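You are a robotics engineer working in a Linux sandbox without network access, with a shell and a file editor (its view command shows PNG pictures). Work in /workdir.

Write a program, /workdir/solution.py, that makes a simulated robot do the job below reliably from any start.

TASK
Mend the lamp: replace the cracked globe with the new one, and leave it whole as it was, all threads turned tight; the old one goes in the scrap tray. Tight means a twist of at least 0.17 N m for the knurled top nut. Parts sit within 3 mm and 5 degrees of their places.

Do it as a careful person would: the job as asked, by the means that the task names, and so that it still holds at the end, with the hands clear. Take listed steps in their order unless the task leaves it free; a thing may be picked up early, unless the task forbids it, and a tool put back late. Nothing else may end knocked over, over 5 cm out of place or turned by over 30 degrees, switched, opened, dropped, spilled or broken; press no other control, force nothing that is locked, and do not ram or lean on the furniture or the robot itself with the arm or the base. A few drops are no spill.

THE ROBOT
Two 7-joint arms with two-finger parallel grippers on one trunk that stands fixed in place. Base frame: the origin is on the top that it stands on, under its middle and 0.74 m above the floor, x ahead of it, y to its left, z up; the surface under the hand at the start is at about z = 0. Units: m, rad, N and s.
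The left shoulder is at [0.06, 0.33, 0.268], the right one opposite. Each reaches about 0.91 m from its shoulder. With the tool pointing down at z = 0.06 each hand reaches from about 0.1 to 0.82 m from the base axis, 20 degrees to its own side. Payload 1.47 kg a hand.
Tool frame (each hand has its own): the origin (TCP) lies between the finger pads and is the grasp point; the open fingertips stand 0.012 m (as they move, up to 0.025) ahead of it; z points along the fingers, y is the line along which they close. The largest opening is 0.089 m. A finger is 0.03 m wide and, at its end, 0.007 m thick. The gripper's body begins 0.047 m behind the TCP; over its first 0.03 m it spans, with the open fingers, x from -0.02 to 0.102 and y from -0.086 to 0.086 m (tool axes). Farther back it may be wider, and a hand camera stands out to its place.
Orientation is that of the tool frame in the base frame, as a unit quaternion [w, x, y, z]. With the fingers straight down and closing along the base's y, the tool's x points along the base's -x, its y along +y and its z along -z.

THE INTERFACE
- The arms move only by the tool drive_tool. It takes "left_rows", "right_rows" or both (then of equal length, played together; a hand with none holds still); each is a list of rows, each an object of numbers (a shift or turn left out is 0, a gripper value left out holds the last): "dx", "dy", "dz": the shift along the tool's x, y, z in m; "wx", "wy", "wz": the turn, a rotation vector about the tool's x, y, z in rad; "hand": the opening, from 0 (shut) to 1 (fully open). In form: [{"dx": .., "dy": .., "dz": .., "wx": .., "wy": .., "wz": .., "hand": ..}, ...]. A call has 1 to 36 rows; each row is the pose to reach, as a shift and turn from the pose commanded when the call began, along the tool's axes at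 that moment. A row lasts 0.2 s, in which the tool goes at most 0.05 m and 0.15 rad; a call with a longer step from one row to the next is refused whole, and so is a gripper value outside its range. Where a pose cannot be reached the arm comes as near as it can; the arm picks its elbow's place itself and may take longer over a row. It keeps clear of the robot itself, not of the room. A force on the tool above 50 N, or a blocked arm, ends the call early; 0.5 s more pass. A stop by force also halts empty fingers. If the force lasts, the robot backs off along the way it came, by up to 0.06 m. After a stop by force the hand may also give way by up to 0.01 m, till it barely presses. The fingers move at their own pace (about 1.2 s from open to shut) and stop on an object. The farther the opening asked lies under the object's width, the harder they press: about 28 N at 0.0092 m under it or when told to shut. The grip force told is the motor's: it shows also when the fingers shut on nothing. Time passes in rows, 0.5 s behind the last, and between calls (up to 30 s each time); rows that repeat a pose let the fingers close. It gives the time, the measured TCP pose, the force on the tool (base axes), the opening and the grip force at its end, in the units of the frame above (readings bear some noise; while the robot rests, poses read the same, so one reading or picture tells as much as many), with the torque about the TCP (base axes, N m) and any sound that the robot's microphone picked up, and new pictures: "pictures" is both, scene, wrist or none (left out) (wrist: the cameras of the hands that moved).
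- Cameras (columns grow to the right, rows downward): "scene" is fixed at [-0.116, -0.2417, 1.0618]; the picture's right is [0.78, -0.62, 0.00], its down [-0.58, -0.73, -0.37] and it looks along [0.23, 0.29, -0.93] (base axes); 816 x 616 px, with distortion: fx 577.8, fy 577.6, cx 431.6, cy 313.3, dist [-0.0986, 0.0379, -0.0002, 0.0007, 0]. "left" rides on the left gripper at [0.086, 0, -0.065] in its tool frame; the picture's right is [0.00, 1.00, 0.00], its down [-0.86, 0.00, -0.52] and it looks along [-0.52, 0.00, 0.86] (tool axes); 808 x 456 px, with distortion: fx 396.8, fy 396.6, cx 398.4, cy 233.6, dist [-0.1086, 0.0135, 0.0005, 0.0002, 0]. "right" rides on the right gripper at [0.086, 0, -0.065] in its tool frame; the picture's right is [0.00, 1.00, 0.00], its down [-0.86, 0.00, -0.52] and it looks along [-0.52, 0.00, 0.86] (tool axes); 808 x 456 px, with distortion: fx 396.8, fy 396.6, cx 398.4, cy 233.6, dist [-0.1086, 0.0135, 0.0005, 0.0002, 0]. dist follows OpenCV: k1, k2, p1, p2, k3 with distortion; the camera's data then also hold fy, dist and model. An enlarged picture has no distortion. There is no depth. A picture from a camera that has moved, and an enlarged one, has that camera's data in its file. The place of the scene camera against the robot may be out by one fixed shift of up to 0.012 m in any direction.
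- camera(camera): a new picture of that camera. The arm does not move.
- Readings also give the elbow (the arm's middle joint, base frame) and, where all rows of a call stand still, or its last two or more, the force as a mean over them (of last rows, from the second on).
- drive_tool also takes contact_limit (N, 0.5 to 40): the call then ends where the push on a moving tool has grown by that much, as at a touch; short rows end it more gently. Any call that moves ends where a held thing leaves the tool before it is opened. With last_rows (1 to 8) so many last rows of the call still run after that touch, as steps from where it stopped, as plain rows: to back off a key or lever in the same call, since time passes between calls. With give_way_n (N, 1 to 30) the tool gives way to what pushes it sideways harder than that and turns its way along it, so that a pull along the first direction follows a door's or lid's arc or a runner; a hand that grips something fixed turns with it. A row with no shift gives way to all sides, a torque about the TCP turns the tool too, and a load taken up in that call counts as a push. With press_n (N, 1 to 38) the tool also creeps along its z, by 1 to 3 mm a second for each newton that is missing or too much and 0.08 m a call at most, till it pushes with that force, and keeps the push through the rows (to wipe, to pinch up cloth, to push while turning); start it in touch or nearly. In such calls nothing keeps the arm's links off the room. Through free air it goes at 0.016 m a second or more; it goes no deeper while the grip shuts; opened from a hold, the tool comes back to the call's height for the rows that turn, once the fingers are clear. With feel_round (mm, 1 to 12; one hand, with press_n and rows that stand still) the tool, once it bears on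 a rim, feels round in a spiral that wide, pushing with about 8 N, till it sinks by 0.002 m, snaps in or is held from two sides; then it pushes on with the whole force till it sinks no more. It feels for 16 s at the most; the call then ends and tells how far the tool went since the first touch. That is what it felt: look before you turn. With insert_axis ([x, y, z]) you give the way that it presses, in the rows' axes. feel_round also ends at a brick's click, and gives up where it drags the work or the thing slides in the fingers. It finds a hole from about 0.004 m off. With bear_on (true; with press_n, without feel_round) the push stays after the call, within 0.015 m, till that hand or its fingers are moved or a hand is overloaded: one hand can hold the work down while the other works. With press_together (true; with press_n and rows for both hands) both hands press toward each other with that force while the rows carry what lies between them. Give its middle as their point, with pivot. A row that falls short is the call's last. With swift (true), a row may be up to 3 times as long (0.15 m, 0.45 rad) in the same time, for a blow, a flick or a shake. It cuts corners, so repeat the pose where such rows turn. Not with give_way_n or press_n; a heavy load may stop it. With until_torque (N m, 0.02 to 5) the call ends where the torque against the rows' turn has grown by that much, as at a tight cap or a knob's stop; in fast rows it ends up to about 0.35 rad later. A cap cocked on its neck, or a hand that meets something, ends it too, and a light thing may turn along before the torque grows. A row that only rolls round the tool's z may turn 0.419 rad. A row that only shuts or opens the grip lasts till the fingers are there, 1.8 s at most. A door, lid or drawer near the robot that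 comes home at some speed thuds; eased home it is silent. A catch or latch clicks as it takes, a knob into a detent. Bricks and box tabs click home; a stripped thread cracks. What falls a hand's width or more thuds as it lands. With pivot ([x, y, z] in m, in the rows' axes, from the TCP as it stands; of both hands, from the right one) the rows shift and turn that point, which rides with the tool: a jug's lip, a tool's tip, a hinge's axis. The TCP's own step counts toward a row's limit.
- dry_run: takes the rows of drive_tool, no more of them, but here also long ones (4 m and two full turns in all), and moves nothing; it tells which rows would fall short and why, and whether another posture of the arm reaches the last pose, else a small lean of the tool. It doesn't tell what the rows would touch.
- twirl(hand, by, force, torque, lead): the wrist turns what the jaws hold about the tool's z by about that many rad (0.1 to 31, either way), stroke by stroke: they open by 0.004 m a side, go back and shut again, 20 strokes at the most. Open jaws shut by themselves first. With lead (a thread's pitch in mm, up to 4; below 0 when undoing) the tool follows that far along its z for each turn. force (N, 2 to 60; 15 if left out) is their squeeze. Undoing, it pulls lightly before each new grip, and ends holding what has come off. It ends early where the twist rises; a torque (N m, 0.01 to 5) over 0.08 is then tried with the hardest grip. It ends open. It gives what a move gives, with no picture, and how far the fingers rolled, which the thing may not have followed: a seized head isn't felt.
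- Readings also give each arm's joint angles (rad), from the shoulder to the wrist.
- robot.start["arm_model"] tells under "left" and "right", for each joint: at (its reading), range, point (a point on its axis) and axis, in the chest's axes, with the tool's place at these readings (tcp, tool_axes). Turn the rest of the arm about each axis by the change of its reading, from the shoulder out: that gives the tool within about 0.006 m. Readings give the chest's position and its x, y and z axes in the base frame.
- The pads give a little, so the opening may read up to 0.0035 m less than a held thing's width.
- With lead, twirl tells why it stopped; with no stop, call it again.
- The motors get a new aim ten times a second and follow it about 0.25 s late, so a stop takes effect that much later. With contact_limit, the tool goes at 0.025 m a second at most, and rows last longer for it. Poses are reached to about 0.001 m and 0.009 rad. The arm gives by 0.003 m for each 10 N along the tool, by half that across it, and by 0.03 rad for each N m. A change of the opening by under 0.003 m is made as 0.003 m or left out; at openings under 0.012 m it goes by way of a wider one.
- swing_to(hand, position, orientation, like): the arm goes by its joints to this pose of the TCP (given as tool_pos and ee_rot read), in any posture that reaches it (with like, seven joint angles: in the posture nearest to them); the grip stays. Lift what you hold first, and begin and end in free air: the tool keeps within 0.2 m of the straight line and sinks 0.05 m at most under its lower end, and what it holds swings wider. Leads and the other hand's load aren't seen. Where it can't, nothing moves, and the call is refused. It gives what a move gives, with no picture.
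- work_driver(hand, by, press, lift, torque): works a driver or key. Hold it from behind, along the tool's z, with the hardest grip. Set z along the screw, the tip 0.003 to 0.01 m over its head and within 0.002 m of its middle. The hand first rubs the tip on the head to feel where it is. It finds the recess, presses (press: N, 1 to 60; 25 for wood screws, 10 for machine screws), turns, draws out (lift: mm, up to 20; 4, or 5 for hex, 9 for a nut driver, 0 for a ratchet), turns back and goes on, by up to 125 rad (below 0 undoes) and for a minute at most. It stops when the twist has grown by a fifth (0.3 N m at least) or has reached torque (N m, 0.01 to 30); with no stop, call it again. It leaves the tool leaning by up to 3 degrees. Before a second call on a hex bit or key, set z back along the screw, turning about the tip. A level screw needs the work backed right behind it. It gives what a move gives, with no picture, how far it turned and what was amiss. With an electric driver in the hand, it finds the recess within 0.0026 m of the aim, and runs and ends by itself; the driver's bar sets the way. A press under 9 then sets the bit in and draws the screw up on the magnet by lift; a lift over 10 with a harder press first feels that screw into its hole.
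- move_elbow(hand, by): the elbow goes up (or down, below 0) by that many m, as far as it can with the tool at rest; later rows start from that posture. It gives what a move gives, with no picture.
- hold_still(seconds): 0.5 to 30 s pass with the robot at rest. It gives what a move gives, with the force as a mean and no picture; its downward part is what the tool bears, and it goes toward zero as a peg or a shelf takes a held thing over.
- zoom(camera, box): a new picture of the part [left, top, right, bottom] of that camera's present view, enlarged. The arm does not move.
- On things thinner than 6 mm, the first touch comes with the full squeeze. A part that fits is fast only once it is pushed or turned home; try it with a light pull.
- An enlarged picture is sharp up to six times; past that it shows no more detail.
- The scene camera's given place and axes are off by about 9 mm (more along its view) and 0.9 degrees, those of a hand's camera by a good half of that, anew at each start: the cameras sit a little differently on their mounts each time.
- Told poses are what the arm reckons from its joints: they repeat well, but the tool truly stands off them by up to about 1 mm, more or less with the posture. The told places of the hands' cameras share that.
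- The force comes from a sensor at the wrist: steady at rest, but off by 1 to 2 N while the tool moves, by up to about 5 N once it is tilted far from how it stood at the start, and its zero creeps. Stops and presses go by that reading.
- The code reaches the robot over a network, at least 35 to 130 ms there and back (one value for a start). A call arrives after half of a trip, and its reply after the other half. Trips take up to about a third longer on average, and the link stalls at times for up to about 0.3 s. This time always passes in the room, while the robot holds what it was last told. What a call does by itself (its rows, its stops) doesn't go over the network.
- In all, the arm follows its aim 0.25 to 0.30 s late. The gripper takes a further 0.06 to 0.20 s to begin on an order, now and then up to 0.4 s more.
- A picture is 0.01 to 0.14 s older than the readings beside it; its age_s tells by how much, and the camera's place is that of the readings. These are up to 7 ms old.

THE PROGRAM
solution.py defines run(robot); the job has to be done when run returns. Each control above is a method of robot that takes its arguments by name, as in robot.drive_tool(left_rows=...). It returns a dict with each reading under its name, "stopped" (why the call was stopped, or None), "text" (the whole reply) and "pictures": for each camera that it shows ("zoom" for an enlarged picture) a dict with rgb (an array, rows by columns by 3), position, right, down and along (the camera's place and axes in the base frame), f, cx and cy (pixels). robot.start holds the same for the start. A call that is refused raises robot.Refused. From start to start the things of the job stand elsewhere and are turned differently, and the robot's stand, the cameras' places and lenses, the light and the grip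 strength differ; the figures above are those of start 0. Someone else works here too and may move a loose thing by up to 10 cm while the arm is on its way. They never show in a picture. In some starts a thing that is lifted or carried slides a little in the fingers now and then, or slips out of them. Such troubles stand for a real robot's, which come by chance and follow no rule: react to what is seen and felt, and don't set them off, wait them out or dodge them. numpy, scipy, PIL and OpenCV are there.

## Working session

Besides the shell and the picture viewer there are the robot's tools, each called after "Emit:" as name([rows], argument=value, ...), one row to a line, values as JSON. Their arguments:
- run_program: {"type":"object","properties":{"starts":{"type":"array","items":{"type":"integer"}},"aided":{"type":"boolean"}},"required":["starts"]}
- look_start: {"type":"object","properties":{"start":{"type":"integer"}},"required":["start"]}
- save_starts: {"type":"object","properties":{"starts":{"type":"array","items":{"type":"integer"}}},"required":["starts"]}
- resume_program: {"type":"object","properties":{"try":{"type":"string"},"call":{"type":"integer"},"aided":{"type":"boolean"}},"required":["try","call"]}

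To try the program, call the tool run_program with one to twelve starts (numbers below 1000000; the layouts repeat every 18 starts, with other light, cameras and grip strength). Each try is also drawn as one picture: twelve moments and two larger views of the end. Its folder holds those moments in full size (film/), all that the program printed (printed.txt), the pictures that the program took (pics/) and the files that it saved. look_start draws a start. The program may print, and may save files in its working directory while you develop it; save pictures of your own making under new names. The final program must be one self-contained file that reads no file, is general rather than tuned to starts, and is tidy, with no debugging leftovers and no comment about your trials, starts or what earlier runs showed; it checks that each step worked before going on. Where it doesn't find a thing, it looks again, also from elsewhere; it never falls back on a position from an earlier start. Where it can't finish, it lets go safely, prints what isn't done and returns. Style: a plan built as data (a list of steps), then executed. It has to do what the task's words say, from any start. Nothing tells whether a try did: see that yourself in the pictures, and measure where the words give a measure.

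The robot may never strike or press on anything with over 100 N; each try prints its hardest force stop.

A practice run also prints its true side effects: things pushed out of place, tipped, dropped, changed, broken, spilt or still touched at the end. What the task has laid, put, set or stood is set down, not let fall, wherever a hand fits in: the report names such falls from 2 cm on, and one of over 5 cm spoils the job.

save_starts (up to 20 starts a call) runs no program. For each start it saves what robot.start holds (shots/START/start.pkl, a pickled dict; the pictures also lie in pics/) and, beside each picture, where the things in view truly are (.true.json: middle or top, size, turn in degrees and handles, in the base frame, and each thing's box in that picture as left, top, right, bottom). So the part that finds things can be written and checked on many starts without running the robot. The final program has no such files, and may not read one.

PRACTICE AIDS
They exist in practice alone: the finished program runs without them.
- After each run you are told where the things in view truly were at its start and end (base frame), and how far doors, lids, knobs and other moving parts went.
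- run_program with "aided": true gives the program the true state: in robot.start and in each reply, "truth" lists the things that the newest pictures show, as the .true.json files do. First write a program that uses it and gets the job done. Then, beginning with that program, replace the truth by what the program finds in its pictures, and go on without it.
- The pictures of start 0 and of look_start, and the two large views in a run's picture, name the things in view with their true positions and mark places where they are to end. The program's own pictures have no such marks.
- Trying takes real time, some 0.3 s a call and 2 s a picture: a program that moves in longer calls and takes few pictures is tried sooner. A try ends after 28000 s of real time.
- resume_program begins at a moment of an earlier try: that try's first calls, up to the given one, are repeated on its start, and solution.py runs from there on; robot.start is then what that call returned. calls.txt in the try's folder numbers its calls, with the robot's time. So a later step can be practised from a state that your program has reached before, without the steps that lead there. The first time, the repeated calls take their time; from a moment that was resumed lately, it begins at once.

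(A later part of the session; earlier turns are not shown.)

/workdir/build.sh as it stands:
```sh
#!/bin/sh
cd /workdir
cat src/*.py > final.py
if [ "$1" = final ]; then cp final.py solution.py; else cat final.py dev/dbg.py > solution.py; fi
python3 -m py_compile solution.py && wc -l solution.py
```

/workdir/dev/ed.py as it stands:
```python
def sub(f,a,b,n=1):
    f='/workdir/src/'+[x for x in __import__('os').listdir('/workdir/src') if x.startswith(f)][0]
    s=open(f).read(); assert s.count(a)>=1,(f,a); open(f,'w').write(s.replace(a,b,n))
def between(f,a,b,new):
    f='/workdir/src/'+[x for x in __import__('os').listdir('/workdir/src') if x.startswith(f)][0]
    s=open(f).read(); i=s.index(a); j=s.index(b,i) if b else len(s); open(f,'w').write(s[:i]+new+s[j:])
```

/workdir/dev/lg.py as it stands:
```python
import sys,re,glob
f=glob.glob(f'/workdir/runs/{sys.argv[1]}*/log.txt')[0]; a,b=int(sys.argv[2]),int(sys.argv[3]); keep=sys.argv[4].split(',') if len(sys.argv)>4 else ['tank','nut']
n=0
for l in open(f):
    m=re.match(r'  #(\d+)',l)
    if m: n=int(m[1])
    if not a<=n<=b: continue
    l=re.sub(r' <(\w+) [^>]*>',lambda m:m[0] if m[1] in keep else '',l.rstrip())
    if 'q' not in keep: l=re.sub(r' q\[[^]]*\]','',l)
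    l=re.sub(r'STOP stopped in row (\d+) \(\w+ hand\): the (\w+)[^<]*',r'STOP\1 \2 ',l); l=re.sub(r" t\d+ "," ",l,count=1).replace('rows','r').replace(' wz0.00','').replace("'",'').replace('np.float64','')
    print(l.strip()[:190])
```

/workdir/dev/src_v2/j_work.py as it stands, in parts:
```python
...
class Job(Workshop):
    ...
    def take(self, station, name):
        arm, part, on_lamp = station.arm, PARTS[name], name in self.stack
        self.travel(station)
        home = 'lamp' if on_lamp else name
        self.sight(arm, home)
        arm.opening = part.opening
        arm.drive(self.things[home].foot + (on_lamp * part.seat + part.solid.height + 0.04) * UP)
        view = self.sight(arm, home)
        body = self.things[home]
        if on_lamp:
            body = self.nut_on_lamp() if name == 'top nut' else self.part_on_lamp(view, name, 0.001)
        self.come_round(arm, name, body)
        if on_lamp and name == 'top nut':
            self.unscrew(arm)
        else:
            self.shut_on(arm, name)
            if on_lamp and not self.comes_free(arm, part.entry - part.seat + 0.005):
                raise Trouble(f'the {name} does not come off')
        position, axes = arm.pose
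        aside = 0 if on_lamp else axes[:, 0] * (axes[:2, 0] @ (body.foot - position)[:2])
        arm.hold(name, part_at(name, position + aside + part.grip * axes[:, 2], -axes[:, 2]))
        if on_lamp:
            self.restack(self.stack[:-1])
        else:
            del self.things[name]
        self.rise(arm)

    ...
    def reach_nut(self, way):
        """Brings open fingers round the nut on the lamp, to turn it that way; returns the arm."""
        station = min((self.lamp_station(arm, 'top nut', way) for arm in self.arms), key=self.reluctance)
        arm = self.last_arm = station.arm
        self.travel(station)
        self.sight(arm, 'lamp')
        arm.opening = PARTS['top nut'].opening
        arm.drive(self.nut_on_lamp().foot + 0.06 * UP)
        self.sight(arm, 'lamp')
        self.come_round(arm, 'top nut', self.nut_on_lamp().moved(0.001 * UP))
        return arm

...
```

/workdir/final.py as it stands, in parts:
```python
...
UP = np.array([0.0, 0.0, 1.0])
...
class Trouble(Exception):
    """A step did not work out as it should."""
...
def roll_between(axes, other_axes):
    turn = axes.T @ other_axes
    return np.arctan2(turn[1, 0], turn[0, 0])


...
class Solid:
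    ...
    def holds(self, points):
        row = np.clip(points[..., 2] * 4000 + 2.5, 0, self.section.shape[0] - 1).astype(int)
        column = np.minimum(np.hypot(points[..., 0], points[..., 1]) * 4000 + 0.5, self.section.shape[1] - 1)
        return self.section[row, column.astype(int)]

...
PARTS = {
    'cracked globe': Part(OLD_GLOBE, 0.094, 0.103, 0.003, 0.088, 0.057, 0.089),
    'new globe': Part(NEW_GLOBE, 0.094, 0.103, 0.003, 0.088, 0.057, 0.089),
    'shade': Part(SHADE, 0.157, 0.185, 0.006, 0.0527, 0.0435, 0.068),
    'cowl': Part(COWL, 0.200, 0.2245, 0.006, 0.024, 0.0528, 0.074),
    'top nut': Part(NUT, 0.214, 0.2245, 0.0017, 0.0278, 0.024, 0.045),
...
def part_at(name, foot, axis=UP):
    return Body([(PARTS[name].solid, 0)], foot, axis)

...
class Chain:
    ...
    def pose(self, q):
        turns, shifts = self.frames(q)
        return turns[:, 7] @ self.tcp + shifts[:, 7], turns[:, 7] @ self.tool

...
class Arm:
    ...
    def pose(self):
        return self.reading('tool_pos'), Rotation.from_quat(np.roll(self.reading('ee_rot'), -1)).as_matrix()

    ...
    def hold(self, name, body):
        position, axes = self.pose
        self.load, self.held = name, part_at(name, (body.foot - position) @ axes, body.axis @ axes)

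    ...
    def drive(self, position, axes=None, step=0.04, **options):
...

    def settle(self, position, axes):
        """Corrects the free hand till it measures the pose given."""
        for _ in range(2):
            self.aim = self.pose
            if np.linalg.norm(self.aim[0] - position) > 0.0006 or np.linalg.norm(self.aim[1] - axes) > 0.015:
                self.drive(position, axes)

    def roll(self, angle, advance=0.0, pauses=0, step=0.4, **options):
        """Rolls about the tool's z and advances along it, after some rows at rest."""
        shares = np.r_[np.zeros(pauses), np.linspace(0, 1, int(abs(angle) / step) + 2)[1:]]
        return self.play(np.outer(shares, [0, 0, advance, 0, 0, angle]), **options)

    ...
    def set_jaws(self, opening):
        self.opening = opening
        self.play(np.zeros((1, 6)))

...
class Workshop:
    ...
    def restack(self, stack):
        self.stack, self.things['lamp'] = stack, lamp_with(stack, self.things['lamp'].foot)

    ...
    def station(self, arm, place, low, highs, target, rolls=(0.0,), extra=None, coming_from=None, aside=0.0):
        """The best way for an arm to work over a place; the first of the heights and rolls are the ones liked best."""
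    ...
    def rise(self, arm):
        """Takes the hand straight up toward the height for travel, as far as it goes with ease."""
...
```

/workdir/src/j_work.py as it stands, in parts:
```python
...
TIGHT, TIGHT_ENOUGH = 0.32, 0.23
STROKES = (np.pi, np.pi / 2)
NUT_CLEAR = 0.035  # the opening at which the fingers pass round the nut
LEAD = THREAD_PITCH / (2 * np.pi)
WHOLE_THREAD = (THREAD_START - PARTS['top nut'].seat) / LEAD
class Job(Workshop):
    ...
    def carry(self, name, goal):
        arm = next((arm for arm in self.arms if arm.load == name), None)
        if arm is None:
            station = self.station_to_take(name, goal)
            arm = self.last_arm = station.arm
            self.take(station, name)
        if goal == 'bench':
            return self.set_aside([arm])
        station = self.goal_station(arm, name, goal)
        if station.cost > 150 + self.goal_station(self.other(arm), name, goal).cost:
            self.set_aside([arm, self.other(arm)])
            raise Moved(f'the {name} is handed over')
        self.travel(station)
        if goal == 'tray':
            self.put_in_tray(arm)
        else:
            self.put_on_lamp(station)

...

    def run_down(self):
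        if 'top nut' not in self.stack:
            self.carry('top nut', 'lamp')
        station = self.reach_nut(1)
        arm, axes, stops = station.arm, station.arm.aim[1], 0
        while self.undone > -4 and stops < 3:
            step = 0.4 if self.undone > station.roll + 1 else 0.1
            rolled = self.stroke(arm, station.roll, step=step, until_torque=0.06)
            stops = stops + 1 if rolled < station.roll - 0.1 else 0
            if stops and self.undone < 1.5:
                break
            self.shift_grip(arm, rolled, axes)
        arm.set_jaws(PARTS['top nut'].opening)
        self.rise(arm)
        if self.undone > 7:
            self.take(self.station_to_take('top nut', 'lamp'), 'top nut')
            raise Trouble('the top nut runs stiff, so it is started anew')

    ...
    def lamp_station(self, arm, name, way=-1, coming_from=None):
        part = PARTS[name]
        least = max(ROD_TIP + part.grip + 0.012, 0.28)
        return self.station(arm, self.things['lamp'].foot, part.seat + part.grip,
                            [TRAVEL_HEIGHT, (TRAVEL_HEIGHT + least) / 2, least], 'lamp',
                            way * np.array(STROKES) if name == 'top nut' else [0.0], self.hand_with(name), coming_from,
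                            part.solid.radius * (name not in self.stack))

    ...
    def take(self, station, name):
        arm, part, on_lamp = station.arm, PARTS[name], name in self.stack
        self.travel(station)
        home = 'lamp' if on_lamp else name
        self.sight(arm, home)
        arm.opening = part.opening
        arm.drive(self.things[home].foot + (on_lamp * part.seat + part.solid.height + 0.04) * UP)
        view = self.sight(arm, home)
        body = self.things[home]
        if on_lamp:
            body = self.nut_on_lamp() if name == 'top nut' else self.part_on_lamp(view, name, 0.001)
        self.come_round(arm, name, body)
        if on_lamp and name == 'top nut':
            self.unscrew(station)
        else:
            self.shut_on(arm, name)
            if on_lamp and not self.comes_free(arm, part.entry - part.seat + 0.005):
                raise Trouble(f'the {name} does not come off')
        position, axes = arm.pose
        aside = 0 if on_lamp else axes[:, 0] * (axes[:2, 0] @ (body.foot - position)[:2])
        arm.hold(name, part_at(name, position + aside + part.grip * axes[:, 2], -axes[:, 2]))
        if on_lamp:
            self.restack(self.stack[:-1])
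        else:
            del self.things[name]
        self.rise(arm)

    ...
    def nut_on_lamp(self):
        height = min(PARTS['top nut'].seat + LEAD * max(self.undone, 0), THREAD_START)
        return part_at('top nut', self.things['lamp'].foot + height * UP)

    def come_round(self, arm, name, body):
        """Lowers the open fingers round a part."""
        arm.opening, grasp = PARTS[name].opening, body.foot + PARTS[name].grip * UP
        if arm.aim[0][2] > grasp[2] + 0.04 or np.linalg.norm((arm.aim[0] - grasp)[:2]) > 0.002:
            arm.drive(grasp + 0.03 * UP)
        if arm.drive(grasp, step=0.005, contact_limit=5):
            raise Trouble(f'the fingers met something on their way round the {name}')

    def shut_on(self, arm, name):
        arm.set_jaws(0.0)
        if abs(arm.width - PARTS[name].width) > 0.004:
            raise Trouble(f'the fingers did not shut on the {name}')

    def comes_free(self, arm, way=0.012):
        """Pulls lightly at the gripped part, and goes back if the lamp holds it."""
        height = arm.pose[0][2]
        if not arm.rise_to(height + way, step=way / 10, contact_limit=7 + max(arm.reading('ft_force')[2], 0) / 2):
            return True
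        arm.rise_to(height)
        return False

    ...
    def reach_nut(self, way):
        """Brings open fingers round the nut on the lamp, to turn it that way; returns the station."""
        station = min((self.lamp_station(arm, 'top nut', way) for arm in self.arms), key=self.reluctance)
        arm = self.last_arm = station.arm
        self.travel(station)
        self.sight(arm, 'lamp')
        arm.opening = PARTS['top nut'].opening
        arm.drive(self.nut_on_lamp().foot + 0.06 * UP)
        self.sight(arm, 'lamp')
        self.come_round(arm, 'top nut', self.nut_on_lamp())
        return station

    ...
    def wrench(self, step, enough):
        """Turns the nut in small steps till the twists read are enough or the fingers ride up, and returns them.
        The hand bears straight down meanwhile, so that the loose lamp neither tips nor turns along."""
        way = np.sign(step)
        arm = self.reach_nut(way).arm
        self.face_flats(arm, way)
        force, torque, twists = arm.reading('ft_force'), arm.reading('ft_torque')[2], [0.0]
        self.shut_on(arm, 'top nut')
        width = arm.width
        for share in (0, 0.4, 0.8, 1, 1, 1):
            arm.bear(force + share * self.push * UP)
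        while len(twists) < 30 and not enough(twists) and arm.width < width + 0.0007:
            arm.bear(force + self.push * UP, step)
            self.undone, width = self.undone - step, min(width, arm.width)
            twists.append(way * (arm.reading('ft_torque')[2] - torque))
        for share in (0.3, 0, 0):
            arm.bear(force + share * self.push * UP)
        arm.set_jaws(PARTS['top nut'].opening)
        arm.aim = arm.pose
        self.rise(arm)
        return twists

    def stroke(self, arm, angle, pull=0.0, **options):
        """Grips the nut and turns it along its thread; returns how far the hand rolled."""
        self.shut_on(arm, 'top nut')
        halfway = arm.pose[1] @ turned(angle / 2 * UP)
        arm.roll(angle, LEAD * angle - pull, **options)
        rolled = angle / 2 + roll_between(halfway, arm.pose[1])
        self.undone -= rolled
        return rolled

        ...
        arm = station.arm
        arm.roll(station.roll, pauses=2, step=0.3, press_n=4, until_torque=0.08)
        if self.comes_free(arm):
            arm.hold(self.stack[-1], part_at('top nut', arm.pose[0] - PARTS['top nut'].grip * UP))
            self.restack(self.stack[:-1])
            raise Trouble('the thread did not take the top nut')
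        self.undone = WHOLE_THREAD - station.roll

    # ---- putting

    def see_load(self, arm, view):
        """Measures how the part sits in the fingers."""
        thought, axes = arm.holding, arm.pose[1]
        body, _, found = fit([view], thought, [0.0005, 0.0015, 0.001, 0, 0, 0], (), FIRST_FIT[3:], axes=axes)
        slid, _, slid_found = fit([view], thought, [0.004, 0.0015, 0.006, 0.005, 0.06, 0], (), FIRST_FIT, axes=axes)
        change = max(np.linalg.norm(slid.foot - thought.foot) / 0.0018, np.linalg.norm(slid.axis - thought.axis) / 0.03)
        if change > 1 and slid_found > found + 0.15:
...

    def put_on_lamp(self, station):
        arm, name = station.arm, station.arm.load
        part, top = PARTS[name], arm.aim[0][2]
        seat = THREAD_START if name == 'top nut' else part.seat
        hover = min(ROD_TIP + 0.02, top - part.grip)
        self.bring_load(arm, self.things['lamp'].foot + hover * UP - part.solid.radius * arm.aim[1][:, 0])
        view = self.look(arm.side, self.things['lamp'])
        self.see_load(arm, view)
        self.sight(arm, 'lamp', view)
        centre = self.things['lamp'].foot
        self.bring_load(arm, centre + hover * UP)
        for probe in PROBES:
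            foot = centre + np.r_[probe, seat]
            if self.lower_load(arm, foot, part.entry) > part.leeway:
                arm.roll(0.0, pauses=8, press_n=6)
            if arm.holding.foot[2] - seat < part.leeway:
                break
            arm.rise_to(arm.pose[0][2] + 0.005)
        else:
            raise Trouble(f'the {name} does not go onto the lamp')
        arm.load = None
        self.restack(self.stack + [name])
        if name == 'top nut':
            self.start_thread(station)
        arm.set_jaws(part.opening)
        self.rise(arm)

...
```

```bash
cd /workdir; python3 dev/lg.py 037_start55 47 130 | cut -c1-170
```

```text
#47 r r7 {contact: 5} p[437.3 -196.9 242.0] e[-0.1 0.3 0.1] r[4 -0 -1] w44.4/0 F[-0.2 -0.3 0.0] T0.00
VARIANT plain ([0.438, -0.198, 0.112], 135.0, 0)
#48 r r1  p[437.1 -197.4 241.7] e[-0.3 -0.2 -0.2] r[2 -0 -1] w24.8/28 F[-0.6 -2.0 0.1] T0.00
#49 r r4 wz-1.57  p[438.1 -197.6 242.1] e[0.7 -0.4 -0.1] r[0 -0 1] w24.8/28 F[1.6 -1.4 -0.1] T0.00 <nut [438 -196 224] y-98 t0> <tank [439 -197 112] y137 t0>
#50 r r1  p[437.0 -197.7 242.0] e[-0.4 -0.5 -0.2] r[0 -0 -0] w35.2/0 F[-0.5 -0.4 -0.4] T-0.01
#51 r r4 wz1.57  p[436.9 -197.2 241.7] e[-0.5 0.0 -0.5] r[-2 2 -7] w35.2/0 F[0.0 -0.1 -0.3] T0.00
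#52 r r1 wz-0.01  p[438.0 -197.2 243.0] e[0.6 0.0 0.8] r[-2 2 7] w35.2/0 F[-0.1 -0.4 -0.2] T0.00
#53 r r1 wz0.01  p[436.8 -197.3 241.6] e[-0.6 -0.1 -0.6] r[-1 -8 -3] w35.2/0 F[-0.3 -0.5 -0.2] T-0.01
#54 r r1  p[436.9 -196.8 241.8] e[-0.5 0.4 -0.4] r[1 -8 -3] w24.8/28 F[0.2 1.9 0.2] T0.01
#55 r r4 wz-1.57  p[438.2 -197.5 242.3] e[0.8 -0.3 -0.1] r[1 -4 5] w24.8/28 F[1.4 -2.7 0.1] T-0.03
#56 r r1  p[437.2 -197.4 242.4] e[-0.2 -0.2 -0.0] r[1 -4 -5] w35.2/0 F[-0.5 -0.5 -0.5] T0.00
#57 r r4 wz1.58  p[437.3 -197.0 242.0] e[-0.1 0.2 -0.4] r[1 -6 -5] w35.2/0 F[-0.1 -0.3 -0.2] T0.00
#58 r r1 wz-0.01  p[437.4 -197.5 241.9] e[0.0 -0.3 -0.5] r[0 2 3] w35.2/0 F[-0.1 -0.2 -0.6] T0.00
#59 r r1  p[437.5 -196.7 242.2] e[0.1 0.8 0.3] r[0 -0 2] w24.8/27 F[0.6 2.2 -0.2] T0.01
#60 r r4 wz-1.57  p[437.8 -197.7 242.8] e[0.4 -0.2 0.7] r[-3 -5 2] w24.8/28 F[2.3 -1.2 -0.1] T-0.02
#61 r r1  p[436.9 -197.9 242.7] e[-0.5 -0.4 0.6] r[6 3 2] w35.2/0 F[-0.3 -0.2 -0.3] T0.00
#62 r r4 wz1.57  p[437.5 -197.6 242.3] e[0.1 -0.1 0.2] r[6 -1 0] w35.2/0 F[0.1 -0.4 -0.4] T0.00
#63 r r1  p[437.6 -196.7 242.5] e[0.1 0.9 0.2] r[-0 -2 4] w24.8/28 F[0.7 2.0 0.2] T-0.01
#64 r r4 wz-1.57  p[437.5 -197.1 242.7] e[-0.0 0.5 0.2] r[-5 -0 2] w24.8/28 F[2.1 1.2 -0.2] T-0.02
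#65 r r1  p[437.3 -197.2 242.7] e[-0.2 0.4 0.2] r[-5 -0 2] w35.2/0 F[0.0 -0.2 -0.3] T0.00
#66 r r4 wz1.57  p[437.7 -197.7 242.6] e[0.2 -0.1 0.1] r[-4 -2 -2] w35.2/0 F[-0.3 -0.1 0.0] T0.00
#67 r r1  p[436.6 -196.6 242.5] e[-0.8 0.6 -0.4] r[2 -0 7] w35.2/0 F[0.0 -0.5 -0.4] T0.00
#68 r r1 wz0.01  p[437.6 -197.5 243.6] e[0.2 -0.3 0.7] r[2 -0 -3] w35.2/0 F[0.1 -0.4 0.0] T0.00
#69 r r1  p[437.9 -196.7 243.9] e[0.5 0.5 1.0] r[4 -2 -1] w24.8/28 F[0.6 2.1 0.6] T0.00
#70 r r4 wz-1.57  p[436.9 -197.4 244.0] e[-0.5 -0.2 0.8] r[-3 0 -3] w24.8/28 F[-1.7 0.1 0.0] T0.00 <tank [437 -197 112] y140 t0>
#71 r r1  p[437.8 -197.2 243.7] e[0.4 0.0 0.5] r[-4 2 -3] w35.2/0 F[0.0 -0.3 -0.2] T0.00
#72 r r4 wz1.57  p[438.1 -198.2 243.7] e[0.7 -1.0 0.5] r[0 4 -5] w35.2/0 F[0.0 -0.2 -0.3] T0.00
#73 r r1 wz-0.00  p[437.0 -197.1 243.4] e[-0.4 0.1 0.2] r[0 4 -3] w35.2/0 F[0.0 -0.1 -0.4] T-0.01
#74 r r1  p[437.1 -197.3 243.3] e[0.1 -0.2 -0.1] r[-3 -6 8] w24.8/28 F[0.4 -2.4 -0.3] T-0.01
#75 r r4 wz-1.57  p[436.9 -197.2 243.5] e[-0.1 -0.1 -0.1] r[1 -6 5] w24.8/28 F[0.2 -0.6 0.1] T-0.03
#76 r r1  p[436.9 -197.2 243.5] e[-0.1 -0.1 -0.1] r[1 -6 8] w35.2/0 F[0.2 -0.5 0.1] T-0.01
#77 r r4 wz1.57  p[436.5 -196.5 243.2] e[-0.5 0.6 -0.4] r[-2 -4 3] w35.2/0 F[0.2 -0.3 -0.1] T-0.01
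#78 r r1  p[438.1 -197.5 243.4] e[0.7 -0.3 -0.0] r[-2 0 -1] w35.2/0 F[0.1 -0.3 -0.1] T-0.01
#79 r r1 wz-0.00  p[436.9 -197.7 243.0] e[-0.5 -0.5 -0.4] r[-2 0 -1] w35.2/0 F[0.2 -0.3 -0.1] T-0.01
#80 r r1  p[437.0 -197.4 244.1] e[-0.4 -0.2 0.7] r[0 -0 -1] w24.8/28 F[0.3 1.1 0.2] T-0.01
#81 r r4 wz-1.57  p[436.9 -197.2 244.3] e[-0.5 0.0 0.6] r[-0 -3 5] w24.8/28 F[-0.7 -0.7 1.9] T-0.02
#82 r r1  p[437.5 -196.9 243.6] e[0.1 0.3 -0.1] r[0 -0 5] w35.2/0 F[-0.1 -0.1 0.1] T-0.01
#83 r r4 wz1.58  p[437.6 -196.7 243.3] e[0.2 0.5 -0.4] r[0 -0 1] w35.2/0 F[0.2 -0.3 0.0] T-0.01
#84 r r1 wz-0.01  p[436.7 -198.2 244.5] e[-0.7 -1.0 0.8] r[0 -0 -5] w35.2/0 F[0.1 -0.4 -0.2] T0.00
#85 r r1 wz-0.01  p[437.6 -196.9 243.2] e[0.2 0.3 -0.5] r[-2 0 7] w35.2/0 F[-0.3 -0.5 -0.2] T-0.01
VARIANT press ([0.437, -0.197, 0.112], 140.0, 0)
#86 r r1  p[437.4 -197.4 243.0] e[0.0 -0.2 -0.7] r[-2 2 7] w24.8/28 F[-0.5 -2.3 0.1] T-0.01
#87 r r4 wz-1.57  p[437.5 -196.5 243.4] e[0.1 0.7 1.5] r[-1 2 8] w24.8/28 F[-4.0 -1.4 4.6] T-0.04 <nut [438 -197 226] y173 t0>
#88 r r1  p[437.3 -196.7 243.4] e[-0.1 0.5 1.5] r[-2 -1 11] w35.2/0 F[0.0 -0.3 0.1] T0.00
#89 r r4 wz1.57  p[438.1 -196.6 241.4] e[0.7 0.6 -0.5] r[-0 -2 4] w35.2/0 F[0.2 -0.6 -0.2] T0.00
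#90 r r1  p[437.0 -198.0 243.9] e[-0.4 -0.8 -0.0] r[-0 -4 5] w35.2/0 F[-0.2 -0.4 -0.1] T-0.01
#91 r r1 wz0.01  p[437.5 -196.6 244.2] e[0.1 0.6 0.3] r[-1 6 -5] w35.2/0 F[0.2 -0.2 -0.3] T-0.01
#92 r r1  p[437.9 -197.0 244.2] e[0.5 0.2 0.3] r[-3 6 -5] w24.8/28 F[-0.4 -2.6 -0.1] T-0.01
#93 r r4 wz-1.57  p[437.4 -196.4 244.4] e[0.0 0.8 2.2] r[-1 2 5] w24.8/28 F[-2.1 -2.2 4.1] T-0.03
#94 r r1  p[437.3 -196.4 244.3] e[-0.1 0.8 2.1] r[-1 2 8] w35.2/0 F[0.1 -0.5 0.1] T0.00
#95 r r4 wz1.58  p[437.4 -196.7 241.7] e[0.0 0.5 -0.5] r[4 2 -9] w35.2/0 F[-0.1 -0.3 -0.1] T0.00
#96 r r1 wz-0.02  p[437.5 -197.3 245.0] e[0.1 -0.1 0.8] r[-2 2 5] w35.2/0 F[0.2 -0.1 -0.2] T-0.01
#97 r r1 wz0.01  p[437.3 -197.3 244.1] e[-0.1 -0.1 -0.1] r[-2 2 5] w35.2/0 F[0.1 -0.2 -0.3] T0.00
#98 r r1  p[437.3 -197.3 244.1] e[-0.1 -0.1 -0.1] r[-2 2 1] w24.8/27 F[-0.1 -0.1 -0.3] T-0.02
#99 r r4 wz-1.57  p[437.1 -197.0 244.4] e[-0.3 0.2 2.0] r[-2 -1 5] w24.8/28 F[-1.8 -0.9 4.2] T-0.03
#100 r r1  p[437.0 -197.0 244.2] e[-0.4 0.2 1.8] r[-3 0 8] w35.2/0 F[0.3 -0.4 -0.2] T-0.01
#101 r r4 wz1.57  p[437.2 -197.4 242.7] e[-0.2 -0.2 0.3] r[0 4 -1] w35.2/0 F[-0.2 -0.1 -0.4] T-0.01
#102 r r1 wz-0.01  p[437.2 -197.4 243.3] e[-0.2 -0.2 -1.1] r[1 -6 1] w35.2/0 F[-0.5 -0.3 0.2] T-0.01
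#103 r r1  p[437.5 -197.3 244.7] e[0.1 -0.1 0.3] r[0 2 1] w35.2/0 F[0.0 -0.2 -0.1] T-0.01
#104 r r1  p[437.5 -197.3 244.7] e[0.1 -0.1 0.3] r[0 2 1] w24.8/28 F[0.1 -0.4 -0.1] T0.00
#105 r r4 wz-1.57  p[437.2 -196.6 244.9] e[-0.2 0.6 2.2] r[-3 0 5] w24.8/28 F[-2.6 -0.4 4.5] T-0.04
#106 r r1  p[437.2 -196.6 244.8] e[-0.2 0.6 2.1] r[-3 0 8] w34.8/0 F[-0.2 -0.7 -0.1] T-0.01
#107 r r4 wz1.57  p[437.7 -197.2 243.3] e[0.3 0.0 0.6] r[2 4 -3] w34.8/0 F[0.0 -0.2 0.0] T-0.01
#108 r r1 wz-0.01  p[438.0 -197.1 244.3] e[0.6 0.1 -0.4] r[-8 1 7] w35.2/0 F[0.0 0.1 0.0] T-0.01
#109 r r1 wz0.01  p[436.7 -197.2 245.0] e[-0.7 0.0 0.3] r[3 -6 -3] w35.2/0 F[0.2 -0.1 -0.2] T-0.01
#110 r r1  p[436.6 -197.3 244.7] e[-0.8 -0.1 0.0] r[3 -6 -3] w24.8/28 F[-0.1 -0.5 -0.2] T-0.02
#111 r r4 wz-1.57  p[436.8 -197.6 244.9] e[-0.6 -0.4 2.0] r[7 -2 -0] w24.8/28 F[-1.3 -0.8 4.1] T-0.04
#112 r r1  p[436.8 -197.6 244.9] e[-0.6 -0.4 2.0] r[7 1 2] w34.8/0 F[0.0 -0.1 -0.3] T-0.02
#113 r r4 wz1.57  p[437.2 -197.0 243.6] e[-0.2 0.2 0.7] r[4 -0 -10] w34.8/0 F[-0.1 0.1 -0.2] T-0.01
#114 r r1 wz-0.01  p[437.0 -197.2 244.5] e[-0.4 0.0 -0.4] r[4 -0 7] w34.8/0 F[0.1 -0.1 -0.1] T-0.02
#115 r r1  p[436.9 -197.5 244.6] e[-0.1 -0.3 0.1] r[0 0 0] w24.8/28 F[0.0 -0.3 0.1] T-0.02
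#116 r r4 wz-1.57  p[436.9 -197.4 244.8] e[-0.1 -0.2 2.0] r[-4 0 2] w24.8/28 F[-1.7 -0.5 4.1] T-0.04
#117 r r1  p[436.9 -197.4 244.7] e[-0.1 -0.2 1.9] r[-4 3 5] w34.8/0 F[-0.2 -0.4 -0.4] T-0.01
#118 r r4 wz1.57  p[437.1 -197.0 243.1] e[0.1 0.2 0.3] r[-2 0 -2] w34.8/0 F[-0.1 -0.1 -0.1] T-0.01
#119 r r1  p[437.2 -197.3 245.0] e[-0.2 -0.1 -0.2] r[2 -0 1] w34.8/0 F[-0.3 -0.1 -0.4] T-0.02
#120 r r1  p[437.2 -197.3 245.0] e[0.0 0.0 0.0] r[0 0 -2] w24.8/28 F[-0.5 -0.1 -0.2] T-0.01
#121 r r4 wz-1.57  p[437.1 -197.2 245.2] e[-0.1 0.1 1.9] r[1 -0 6] w24.8/28 F[-1.6 1.7 4.1] T-0.03
#122 r r1  p[437.0 -197.1 245.1] e[-0.2 0.2 1.8] r[-1 -1 8] w34.8/0 F[0.2 -0.1 -0.4] T-0.01
#123 r r4 wz1.58  p[437.1 -197.7 243.2] e[-0.1 -0.4 -0.1] r[-2 0 -2] w34.8/0 F[0.1 0.2 -0.1] T-0.01
#124 r r1 wz-0.01  p[437.2 -197.4 245.5] e[-0.2 -0.2 0.1] r[-0 -2 3] w34.8/0 F[0.2 0.2 -0.1] T-0.01
VARIANT give ([0.437, -0.197, 0.112], 140.0, 0)
#125 r r1  p[437.2 -197.2 245.5] e[0.0 0.2 0.0] r[0 0 0] w24.8/28 F[0.2 1.0 0.1] T-0.02
#126 r r1  p[437.2 -197.2 245.5] e[0.0 0.2 0.0] r[0 0 0] w24.8/28 F[0.2 1.1 0.1] T-0.01
#127 r r4 wz-1.57 {give_wa: 1} p[437.0 -196.9 245.7] e[-0.2 0.5 -0.0] r[1 0 5] w24.8/28 F[-0.5 -0.1 -0.1] T-0.02
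#128 r r1  p[437.0 -196.9 245.7] e[-0.2 0.5 -0.0] r[1 0 2] w34.8/0 F[-0.2 -0.4 -0.3] T-0.01
#129 r r4 wz1.58  p[437.1 -197.2 245.2] e[-0.1 0.2 -0.5] r[2 2 -5] w34.8/0 F[-0.3 -0.2 -0.5] T-0.01
#130 r r1  p[437.1 -197.2 245.3] e[0.0 0.0 0.1] r[-0 -0 2] w24.8/28 F[-0.3 -0.1 -0.2] T-0.03
```

```bash
cd /workdir; python3 dev/lg.py 036_start55 254 300 | cut -c1-190; python3 dev/lg.py 036_start55 340 394 | cut -c1-190
```

```text
#254 r r3  p[451.2 -205.6 339.5] e[0.2 -0.5 -0.5] r[1 -2 -0] w73.6/0 F[0.0 -0.6 -0.3] T-0.01
==== step 9 start the top nut on its thread at call 254
take right cost 9.4 roll 0.0 top nut
travel right cost 9.4 roll 0.0
#255 r swing  p[306.0 -179.2 340.2] e[0.2 -0.0 0.2] r[-1 -2 2] w73.6/0 F[-0.3 -0.1 -0.3] T0.00
#256 camera {camera: right}
fit nut v[35] foot[305.4 -179.5 0.0] d[-0.4 -0.3 0.0] tilt[-0 0] found 0.85
#257 r r8  p[304.8 -179.3 58.9] e[-0.6 0.2 0.1] r[-2 1 2] w44.8/0 F[-0.4 -0.4 0.3] T0.00
#258 camera {camera: right}
fit nut v[36] foot[305.5 -179.2 0.0] d[0.1 0.3 0.0] tilt[0 -0] found 0.80
#259 r r7 wz-0.00 {contact: 5} p[305.6 -179.7 27.9] e[0.1 -0.5 0.1] r[0 -0 -1] w44.8/0 F[-0.1 -0.4 0.1] T0.00
#260 r r1  p[305.6 -179.7 28.0] e[0.1 -0.5 0.2] r[2 -1 -1] w24.8/28 F[-0.2 -0.5 0.3] T0.00
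#261 r r8 wz-0.00  p[305.3 -179.9 340.0] e[-0.2 -0.7 -0.0] r[0 -0 2] w24.8/28 F[-0.2 -0.1 -0.4] T-0.01 <nut [306 -181 321] y82 t0>
travel right cost 0.9 roll 3.141592653589793
#262 r swing  p[448.9 -205.6 340.1] e[-0.1 0.4 0.1] r[0 3 3] w24.8/28 F[-0.3 -0.5 -0.6] T0.00 <nut [449 -207 321] y44 t0>
put_on_lamp right cost 0.9 roll 3.141592653589793
#263 r r2  p[447.9 -218.9 272.6] e[-0.3 -0.4 0.3] r[-0 -0 3] w24.8/28 F[-0.3 -0.3 -0.3] T-0.01 <nut [448 -220 254] y44 t0>
#264 camera {camera: right}
fit nut v[37] foot[447.1 -218.3 244.8] d[0.0 -0.8 -0.0] tilt[-0 -0] found 0.74
fit nut v[37] foot[447.1 -217.9 245.3] d[0.4 -0.8 -0.5] tilt[-0 -1] found 0.77
fit lamp v[37] foot[449.8 -205.9 -0.0] d[0.8 0.1 -0.0] tilt[0 -0] found 0.89
#265 r r1 wz-0.00  p[450.5 -207.0 272.7] e[-0.1 -0.6 0.4] r[0 3 3] w24.8/28 F[-0.6 -0.2 -0.4] T0.00 <nut [451 -208 254] y44 t0>
#266 r r3 wz-0.00 {contact: 5} p[450.5 -207.0 256.7] e[-0.1 -0.6 -0.6] r[0 3 3] w24.8/28 F[-0.2 -0.1 -0.3] T0.00 <nut [451 -208 238] y44 t0>
#267 r r10 wz-0.00 {contact: 3.5} p[450.6 -205.9 248.2] e[0.0 0.5 10.3] r[0 3 3] w24.8/28 F[-0.4 1.3 -3.6] T0.01 STOP6 force <nut [451 -207 230] y44 t0>
#268 r r13 wz3.14 {press_n: 4, until_t: 0.08} p[450.5 -207.2 247.7] e[-0.1 -0.8 -0.5] r[-4 2 -6] w24.8/28 F[-0.9 -2.2 3.4] T0.02
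#269 r r12 wz-0.00 {contact: (8.7)} p[450.5 -206.2 247.7] e[-0.1 0.2 -12.0] r[6 -0 4] w24.8/28 F[0.9 0.8 -2.5] T-0.01 STOP7 force <nut [451 -205 229] y-136 t0>
#270 r r1 wz-0.00  p[450.9 -206.6 247.7] e[0.3 -0.2 0.0] r[4 1 0] w24.8/28 F[0.2 2.0 -0.2] T0.00
#271 r r1  p[450.9 -206.6 247.7] e[0.3 -0.2 0.0] r[-3 0 1] w45.1/0 F[-0.3 -0.1 0.5] T0.00
#272 r r3  p[450.5 -207.3 340.2] e[-0.1 -0.9 0.2] r[-1 -1 0] w45.1/0 F[-0.1 -0.2 0.4] T-0.01
==== step 10 run the top nut down at call 272
travel right cost 2.6 roll 3.141592653589793
#273 r swing  p[450.2 -206.4 340.0] e[0.4 -0.5 0.0] r[-0 0 1] w45.1/0 F[-0.2 -0.3 -0.1] T0.00 like[-0.03 -0.25 0.29 1.97 0.07 1.41 -0.51]
#274 camera {camera: right}
fit lamp v[38] foot[450.4 -204.2 -0.0] d[0.6 1.6 -0.0] tilt[0 0] found 0.81
#275 r r2  p[450.4 -204.2 280.0] e[-0.0 0.0 0.4] r[-0 0 1] w45.1/0 F[-0.3 -0.2 0.4] T0.00
#276 camera {camera: right}
fit lamp v[39] foot[450.4 -204.3 -0.0] d[-0.0 -0.1 -0.0] tilt[0 -0] found 0.75
#277 r r7 {contact: 5} p[450.5 -204.4 247.1] e[0.1 -0.1 -0.3] r[-0 0 1] w45.1/0 F[-0.1 -0.1 0.5] T0.00
#278 r r1  p[450.9 -204.9 247.4] e[0.5 -0.6 0.0] r[-2 -1 -1] w24.8/28 F[1.4 -2.1 0.7] T0.00
#279 r r8 wz3.14 {until_t: 0.06} p[450.5 -204.7 247.1] e[0.1 -0.4 0.2] r[-1 -3 -1] w24.8/27 F[1.9 0.0 0.1] T0.00
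#280 r r1  p[450.5 -204.8 247.1] e[0.1 -0.5 0.2] r[-1 -3 -1] w35.2/0 F[-0.4 0.2 0.1] T0.00
#281 r r8 wz-3.14  p[450.6 -204.8 247.1] e[0.2 -0.5 0.2] r[1 3 7] w35.2/0 F[-0.3 -0.1 0.2] T0.00
#282 r r1  p[450.9 -205.3 246.9] e[0.3 -0.5 -0.2] r[-2 -1 -10] w24.8/28 F[1.4 -1.7 0.4] T0.01
#283 r r8 wz3.14 {until_t: 0.06} p[450.7 -204.9 246.5] e[0.1 -0.1 -0.1] r[-1 -7 -8] w24.8/28 F[2.4 -0.3 0.1] T0.00
#284 r r1  p[450.7 -204.9 246.5] e[0.1 -0.1 -0.1] r[-1 -7 -8] w35.2/0 F[0.0 -0.3 0.2] T0.00
#285 r r8 wz-3.14  p[450.8 -204.6 246.6] e[0.2 0.2 -0.0] r[-0 0 -6] w35.2/0 F[0.0 0.0 0.0] T-0.01
#286 r r1  p[451.2 -205.0 246.6] e[0.4 -0.4 0.0] r[-2 -1 0] w24.8/28 F[1.5 -1.9 0.0] T0.00
#287 r r8 wz3.14 {until_t: 0.06} p[450.9 -204.4 246.2] e[0.1 0.2 0.1] r[-7 -5 -4] w24.8/28 F[-0.1 -2.9 0.4] T-0.01
#288 r r1  p[451.0 -204.5 246.2] e[0.2 0.1 0.1] r[3 -3 -4] w35.2/0 F[-0.3 -0.2 0.1] T-0.01
#289 r r8 wz-3.15  p[450.7 -204.8 245.6] e[-0.1 -0.2 -0.5] r[-1 -3 2] w35.2/0 F[0.0 0.0 0.1] T0.00
#290 r r1 wz0.01  p[450.6 -204.0 246.7] e[0.2 0.3 0.8] r[-0 0 1] w35.2/0 F[-0.2 0.2 0.4] T0.00
#291 r r1  p[449.7 -203.9 245.2] e[-0.7 0.4 -0.7] r[-0 0 -1] w35.2/0 F[-0.2 -0.5 0.1] T-0.01
#292 r r1  p[450.1 -204.4 245.6] e[-0.3 -0.1 -0.3] r[-2 -1 -1] w24.8/28 F[1.4 -2.3 0.9] T-0.01
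#293 r r8 wz3.14 {until_t: 0.06} p[449.6 -204.9 245.1] e[-0.8 -0.6 -0.3] r[-4 -1 -3] w24.8/28 F[-0.8 -2.1 0.9] T-0.02 <nut [450 -205 227] y-136 t0> <tank [450 -205 112] y-13 t0>
#294 r r1  p[449.4 -203.9 245.0] e[-1.0 0.4 -0.4] r[-3 -3 -3] w35.2/0 F[-0.2 -0.3 0.3] T0.00
#295 r r8 wz-3.14  p[450.4 -204.0 245.5] e[-0.0 0.3 0.1] r[2 1 -3] w35.2/0 F[-0.2 -0.1 0.2] T-0.01
#296 r r1  p[450.6 -204.3 245.0] e[0.2 -0.3 -0.5] r[0 0 0] w24.8/28 F[0.5 -1.4 0.4] T0.01
#297 r r8 wz3.14 {until_t: 0.06} p[449.3 -203.1 244.4] e[-1.1 0.9 -0.6] r[0 -0 2] w24.8/28 F[-2.3 1.6 0.7] T0.01 <nut [450 -202 227] y44 t0> <tank [450 -202 112] y-17 t0>
#298 r r1  p[450.6 -204.4 244.5] e[0.2 -0.4 -0.5] r[1 3 2] w35.2/0 F[-0.8 0.0 0.0] T0.00
#299 r r8 wz-3.14  p[450.6 -204.5 244.6] e[0.2 -0.5 -0.4] r[-5 -4 2] w35.2/0 F[-0.2 -0.2 0.3] T0.00
#300 r r1  p[449.5 -203.1 244.4] e[-1.1 1.4 -0.2] r[0 4 -0] w24.8/28 F[-2.0 1.1 0.9] T0.00
#340 r r1  p[460.2 -184.9 241.3] e[1.1 -0.2 -0.6] r[1 -4 -1] w35.2/0 F[-0.4 -0.1 -0.3] T-0.01
#341 r r8 wz-3.14  p[459.8 -184.6 241.1] e[0.7 0.1 -0.8] r[3 -1 3] w35.2/0 F[-0.3 -0.4 0.2] T-0.01
#342 r r1  p[458.8 -184.7 242.4] e[-0.3 0.0 0.5] r[3 -1 -1] w35.2/0 F[-0.4 -0.3 -0.1] T-0.01
#343 r r1  p[459.2 -185.1 242.5] e[0.4 -0.4 0.1] r[1 -2 -0] w24.8/28 F[1.3 -2.3 0.1] T-0.03
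#344 r r32 wz3.14 {until_t: 0.06} p[459.5 -185.0 241.8] e[0.7 -0.3 -0.1] r[-6 -2 -3] w24.8/28 F[-0.6 0.0 -0.3] T0.00
#345 r r1  p[458.5 -185.2 241.8] e[-0.3 -0.5 -0.1] r[-6 -2 -3] w35.2/0 F[-0.1 -0.2 -0.2] T-0.01
#346 r r8 wz-3.14  p[458.7 -184.6 241.2] e[-0.1 0.1 -0.7] r[-2 6 1] w35.2/0 F[0.1 -0.1 -0.2] T-0.01
#347 r r1  p[459.1 -184.4 242.4] e[-0.0 0.3 0.6] r[2 -6 -1] w35.2/0 F[-0.3 -0.3 -0.3] T-0.01
#348 r r1 wz-0.00  p[459.0 -185.3 242.1] e[-0.1 -0.6 0.3] r[1 3 -1] w35.2/0 F[-0.3 -0.3 -0.1] T-0.02
#349 r r1  p[459.3 -185.5 241.1] e[0.2 -0.8 -0.7] r[1 3 -1] w24.8/28 F[-0.6 0.1 -0.2] T-0.02
#350 r r32 wz3.14 {until_t: 0.06} p[459.4 -185.0 240.8] e[0.3 -0.3 -0.5] r[1 -2 932] w24.8/28 F[-0.3 -0.3 -0.1] T-0.05 STOP24 torque
#351 r r1  p[459.4 -185.0 240.7] e[0.0 0.0 -0.1] r[0 0 0] w45.1/0 F[-0.4 -0.5 -0.1] T-0.01
#352 r r3  p[459.1 -185.6 340.5] e[-0.3 -0.6 0.5] r[1 -1 -0] w45.1/0 F[-0.3 -0.2 -0.3] T-0.01
==== step 11 turn the top nut tight at call 352
wrench
travel right cost 2.6 roll 3.141592653589793
#353 r swing  p[458.7 -185.0 340.1] e[-0.4 -0.3 0.1] r[2 1 1] w45.1/0 F[-0.9 -0.1 0.1] T-0.01
#354 camera {camera: right}
fit lamp v[42] foot[458.7 -183.8 -0.0] d[-0.5 0.9 -0.0] tilt[-0 0] found 0.81
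#355 r r2  p[458.2 -183.7 274.3] e[-0.5 0.1 0.3] r[1 3 -2] w45.1/0 F[-0.2 0.0 -0.3] T0.00
#356 camera {camera: right}
fit lamp v[43] foot[458.6 -184.0 -0.0] d[-0.1 -0.2 -0.0] tilt[-0 0] found 0.77
#357 r r7 {contact: 5} p[458.5 -184.3 241.7] e[-0.1 -0.3 -0.1] r[1 3 -2] w45.1/0 F[-0.5 -0.4 0.1] T-0.01
#358 r r1  p[458.9 -184.8 241.9] e[0.3 -0.8 0.1] r[2 1 -2] w24.8/28 F[1.2 -2.1 0.6] T-0.02
#359 r r1  p[458.7 -183.8 241.8] e[0.1 0.2 0.0] r[2 1 -2] w35.2/0 F[-0.6 -0.2 0.0] T-0.01
#360 r r1 wz0.26  p[458.8 -184.0 241.7] e[0.2 -0.0 -0.1] r[2 1 0] w35.2/0 F[-0.7 -0.4 -0.1] T-0.01
#361 r r1  p[459.4 -184.7 241.9] e[0.8 -0.7 0.1] r[-0 0 -1] w23.7/28 F[0.8 -2.1 0.0] T-0.04
#362 r r1  p[458.2 -184.0 241.9] e[-0.4 -0.0 0.1] r[-0 0 -1] w34.8/0 F[-0.3 -0.3 -0.4] T-0.01
#363 r r1 wz0.26  p[458.3 -184.1 241.8] e[-0.3 -0.1 0.0] r[-0 0 -0] w34.8/0 F[-0.3 -0.1 0.0] T-0.01
#364 r r1  p[458.7 -184.6 241.8] e[0.1 -0.6 0.0] r[-2 -0 -2] w24.4/28 F[0.1 -2.5 0.3] T-0.02
#365 r r1  p[458.4 -183.9 242.1] e[-0.2 0.1 0.3] r[-2 -0 -2] w34.8/0 F[-0.3 -0.1 0.1] T-0.01
#366 r r1 wz0.26  p[458.4 -184.1 242.0] e[-0.2 -0.1 0.2] r[-2 -0 0] w34.8/0 F[-0.1 -0.4 -0.1] T-0.01
#367 r r2 wz-0.48  p[458.5 -184.0 242.2] e[-0.1 -0.0 0.4] r[-1 -2 -1] w34.8/0 F[-0.3 -0.6 -0.1] T-0.01
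#368 r r1  p[459.2 -184.6 242.1] e[0.6 -0.6 0.3] r[-1 -2 -4] w23.3/28 F[0.8 -2.4 0.5] T-0.04
#369 r r1  p[459.4 -184.9 242.0] e[0.6 -0.7 -0.0] r[-1 -2 -1] w23.3/28 F[0.8 -2.2 0.1] T-0.02
#370 r r1  p[459.4 -184.9 242.0] e[1.0 -0.3 1.8] r[-3 -3 -1] w23.3/28 F[1.5 -1.6 2.7] T-0.01
#371 r r1  p[459.4 -184.9 242.0] e[1.6 0.1 4.5] r[1 -4 -1] w23.3/28 F[0.0 -2.2 6.6] T-0.01
#372 r r1  p[459.3 -184.9 241.9] e[2.1 0.5 6.7] r[0 -8 -1] w23.3/28 F[-0.1 -2.3 11.0] T-0.03
#373 r r1  p[459.3 -185.0 241.9] e[2.2 0.7 7.4] r[1 -10 -1] w23.3/28 F[0.2 -0.6 10.5] T-0.05
#374 r r1  p[459.3 -185.0 241.9] e[2.4 0.8 8.2] r[1 -10 -1] w23.3/28 F[-0.6 -0.9 12.2] T-0.04 <nut [459 -185 223] y-128 t0>
#375 r r1 wz0.06  p[459.3 -185.0 241.9] e[2.5 0.8 8.5] r[1 -12 1] w23.3/28 F[-1.5 -0.8 13.8] T0.06
#376 r r1 wz0.06  p[459.3 -184.9 241.9] e[2.6 0.9 8.2] r[0 -10 1] w23.3/28 F[-0.3 -0.6 12.2] T0.06
#377 r r1 wz0.06  p[459.3 -184.9 241.9] e[2.7 0.9 8.4] r[-0 -10 3] w23.3/28 F[-1.3 -0.7 14.1] T0.07
#378 r r1 wz0.06  p[459.2 -184.9 241.9] e[2.6 0.9 8.0] r[-0 -12 10] w23.3/28 F[-0.5 -0.4 12.0] T0.08
#379 r r1 wz0.06  p[459.2 -184.9 241.9] e[2.7 0.9 8.3] r[-1 -12 7] w23.3/28 F[-0.3 -0.7 12.3] T0.09
#380 r r1 wz0.06  p[459.2 -184.9 241.8] e[2.7 0.9 8.4] r[-1 -12 5] w23.3/28 F[-1.1 -0.9 13.1] T0.11
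#381 r r1 wz0.06  p[459.1 -184.9 241.8] e[2.7 1.0 8.4] r[-1 -16 9] w23.3/28 F[2.1 0.4 11.0] T0.11
#382 r r1 wz0.06  p[459.3 -184.8 241.7] e[2.8 1.0 8.9] r[-4 -10 7] w23.3/28 F[-1.3 -0.7 13.5] T0.13
#383 r r1 wz0.06  p[459.1 -184.9 241.7] e[2.7 0.9 8.7] r[-2 -14 9] w23.3/28 F[1.0 -0.4 13.1] T0.15
#384 r r1 wz0.06  p[459.3 -185.0 241.6] e[2.7 0.8 8.5] r[-0 -10 5] w23.3/28 F[-1.8 -1.0 14.4] T0.21
#385 r r1 wz0.06  p[459.2 -185.0 241.6] e[2.6 0.8 8.0] r[-1 -10 11] w23.3/28 F[-1.0 -0.8 12.3] T0.21
#386 r r1 wz0.06  p[459.1 -185.0 241.6] e[2.7 0.8 8.2] r[-1 -14 17] w23.3/28 F[2.4 0.1 11.3] T0.24
#387 r r1 wz0.06  p[459.2 -184.9 241.5] e[2.6 0.9 8.7] r[-4 -12 14] w23.3/28 F[-1.6 -0.9 13.6] T0.28
#388 r r1 wz0.06  p[459.1 -185.0 241.4] e[2.6 0.8 8.3] r[4 -13 12] w23.3/28 F[-0.8 -0.6 12.2] T0.30
#389 r r1 wz0.06  p[459.1 -185.0 241.3] e[2.7 0.8 8.5] r[1 -15 13] w23.7/28 F[1.4 -0.4 12.9] T0.40
#390 r r1  p[459.1 -185.0 241.3] e[1.6 0.5 5.2] r[4 -11 7] w23.7/28 F[-0.7 -0.6 7.5] T0.24
#391 r r1  p[459.1 -185.0 241.3] e[0.9 0.2 2.5] r[2 -11 5] w23.7/28 F[1.0 0.0 4.0] T0.18
#392 r r1  p[459.2 -184.9 241.3] e[0.4 0.1 1.0] r[3 -5 2] w23.7/28 F[-0.9 -1.2 2.3] T0.13
#393 r r1  p[459.3 -185.7 240.3] e[0.5 -0.7 0.0] r[1 4 2] w44.4/0 F[-0.2 -0.2 -0.2] T-0.01
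#394 r r3  p[458.6 -185.6 339.5] e[-0.7 0.1 -0.5] r[2 -2 -2] w44.4/0 F[-0.1 -0.2 -0.5] T-0.01
==== step 12 take the hands clear and look the lamp over at call 394
```

```bash
cd /workdir; python3 - <<'E'
exec(open('/workdir/dev/ed.py').read())
sub('j','STROKES = (np.pi, np.pi / 2)\n','STROKE = np.pi / 2  # a quarter turn: each new grip then centres the nut where the last one could not\nSTROKE_PRESS = 0.002  # bearing down this far keeps the loose lamp from sliding\n')
sub('j',"way * np.array(STROKES) if","way * STROKE * np.array([2, 1]) if")
between('j','    def run_down(self):','        arm.set_jaws(PARTS[\'top nut\'].opening)\n        self.rise(arm)\n        if self.undone > 7','''    def run_down(self):
        if 'top nut' not in self.stack:
            self.carry('top nut', 'lamp')
        arm = self.reach_nut(1)
        axes, stops = arm.aim[1], 0
        while self.undone > -4 and stops < 3:
            rolled = self.stroke(arm, STROKE, STROKE_PRESS, step=0.4 if self.undone > 3.5 else 0.1, until_torque=0.06)
            stops = stops + 1 if rolled < STROKE - 0.1 else 0
            if stops and self.undone < 1.5:
                break
            self.shift_grip(arm, rolled, axes)
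''')
sub('j','''to turn it that way; returns the station."""''','''to turn it that way; returns the arm."""''')
sub('j','''        self.come_round(arm, 'top nut', self.nut_on_lamp())
        return station''','''        self.come_round(arm, 'top nut', self.nut_on_lamp())
        return arm''')
sub('j',"arm = self.reach_nut(way).arm","arm = self.reach_nut(way)")
between('j','    def stroke(self','    # ---- putting','''    def stroke(self, arm, angle, press, **options):
        """Grips the nut and turns it along its thread; returns how far the hand rolled."""
        self.shut_on(arm, 'top nut')
        axes = arm.pose[1]
        arm.roll(angle, LEAD * angle + press, **options)
        rolled = roll_between(axes, arm.pose[1])
        self.undone -= rolled
        return rolled

    def shift_grip(self, arm, rolled, axes):
        """Lets the nut go after a stroke, and rolls the hand back to these axes."""
        grasp = self.nut_on_lamp().foot + PARTS['top nut'].grip * UP
        arm.set_jaws(NUT_CLEAR)
        arm.roll(-rolled, arm.aim[0][2] - grasp[2])
        arm.settle(grasp, axes)

    def unscrew(self, arm):
        """Turns the loosened nut till it is off its thread, and ends holding it."""
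        axes = arm.aim[1]
        while self.undone < WHOLE_THREAD + 9:
            near_end = self.undone > WHOLE_THREAD - STROKE - 1
            rolled = self.stroke(arm, -STROKE, -0.0005 if near_end else STROKE_PRESS)
            if near_end and self.comes_free(arm):
                return
            self.shift_grip(arm, rolled, axes)
            if rolled > -STROKE / 2:
                raise Trouble('the wrist does not roll')
        self.undone = WHOLE_THREAD
        raise Trouble('the top nut does not come off')

    def start_thread(self, arm):
        """Turns the nut, which lies on the rod, till its thread holds."""
        arm.roll(STROKE, pauses=2, step=0.3, press_n=4, until_torque=0.08)
        if self.comes_free(arm):
            arm.hold(self.stack[-1], part_at('top nut', arm.pose[0] - PARTS['top nut'].grip * UP))
            self.restack(self.stack[:-1])
            raise Trouble('the thread did not take the top nut')
        self.undone = WHOLE_THREAD - STROKE

''')
sub('j',"self.unscrew(station)","self.unscrew(arm)")
sub('j',"self.start_thread(station)","self.start_thread(arm)")
sub('j',"""    def put_on_lamp(self, station):
        arm, name = station.arm, station.arm.load
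""","""    def put_on_lamp(self, arm):
        name = arm.load
""")
sub('j',"self.put_on_lamp(station)","self.put_on_lamp(arm)")
between('h','    def settle(self','    def roll(self','''    def settle(self, position, axes):
        """Corrects the free hand if it measures far from the pose given."""
        if np.linalg.norm(self.pose[0] - position) > 0.0012 or np.linalg.norm(self.pose[1] - axes) > 0.025:
            self.aim = self.pose
            self.drive(position, axes)

''')
E
grep -n "station.roll\|Station(" src/*.py; ./build.sh
```

```text
src/i_job.py:142:        planner, best = self.planner(arm, extra=extra), Station(arm, np.inf, None, 0.0)
src/i_job.py:150:                    best = Station(arm, costs.min(), postures[costs.argmin()], roll)
1638 solution.py
```

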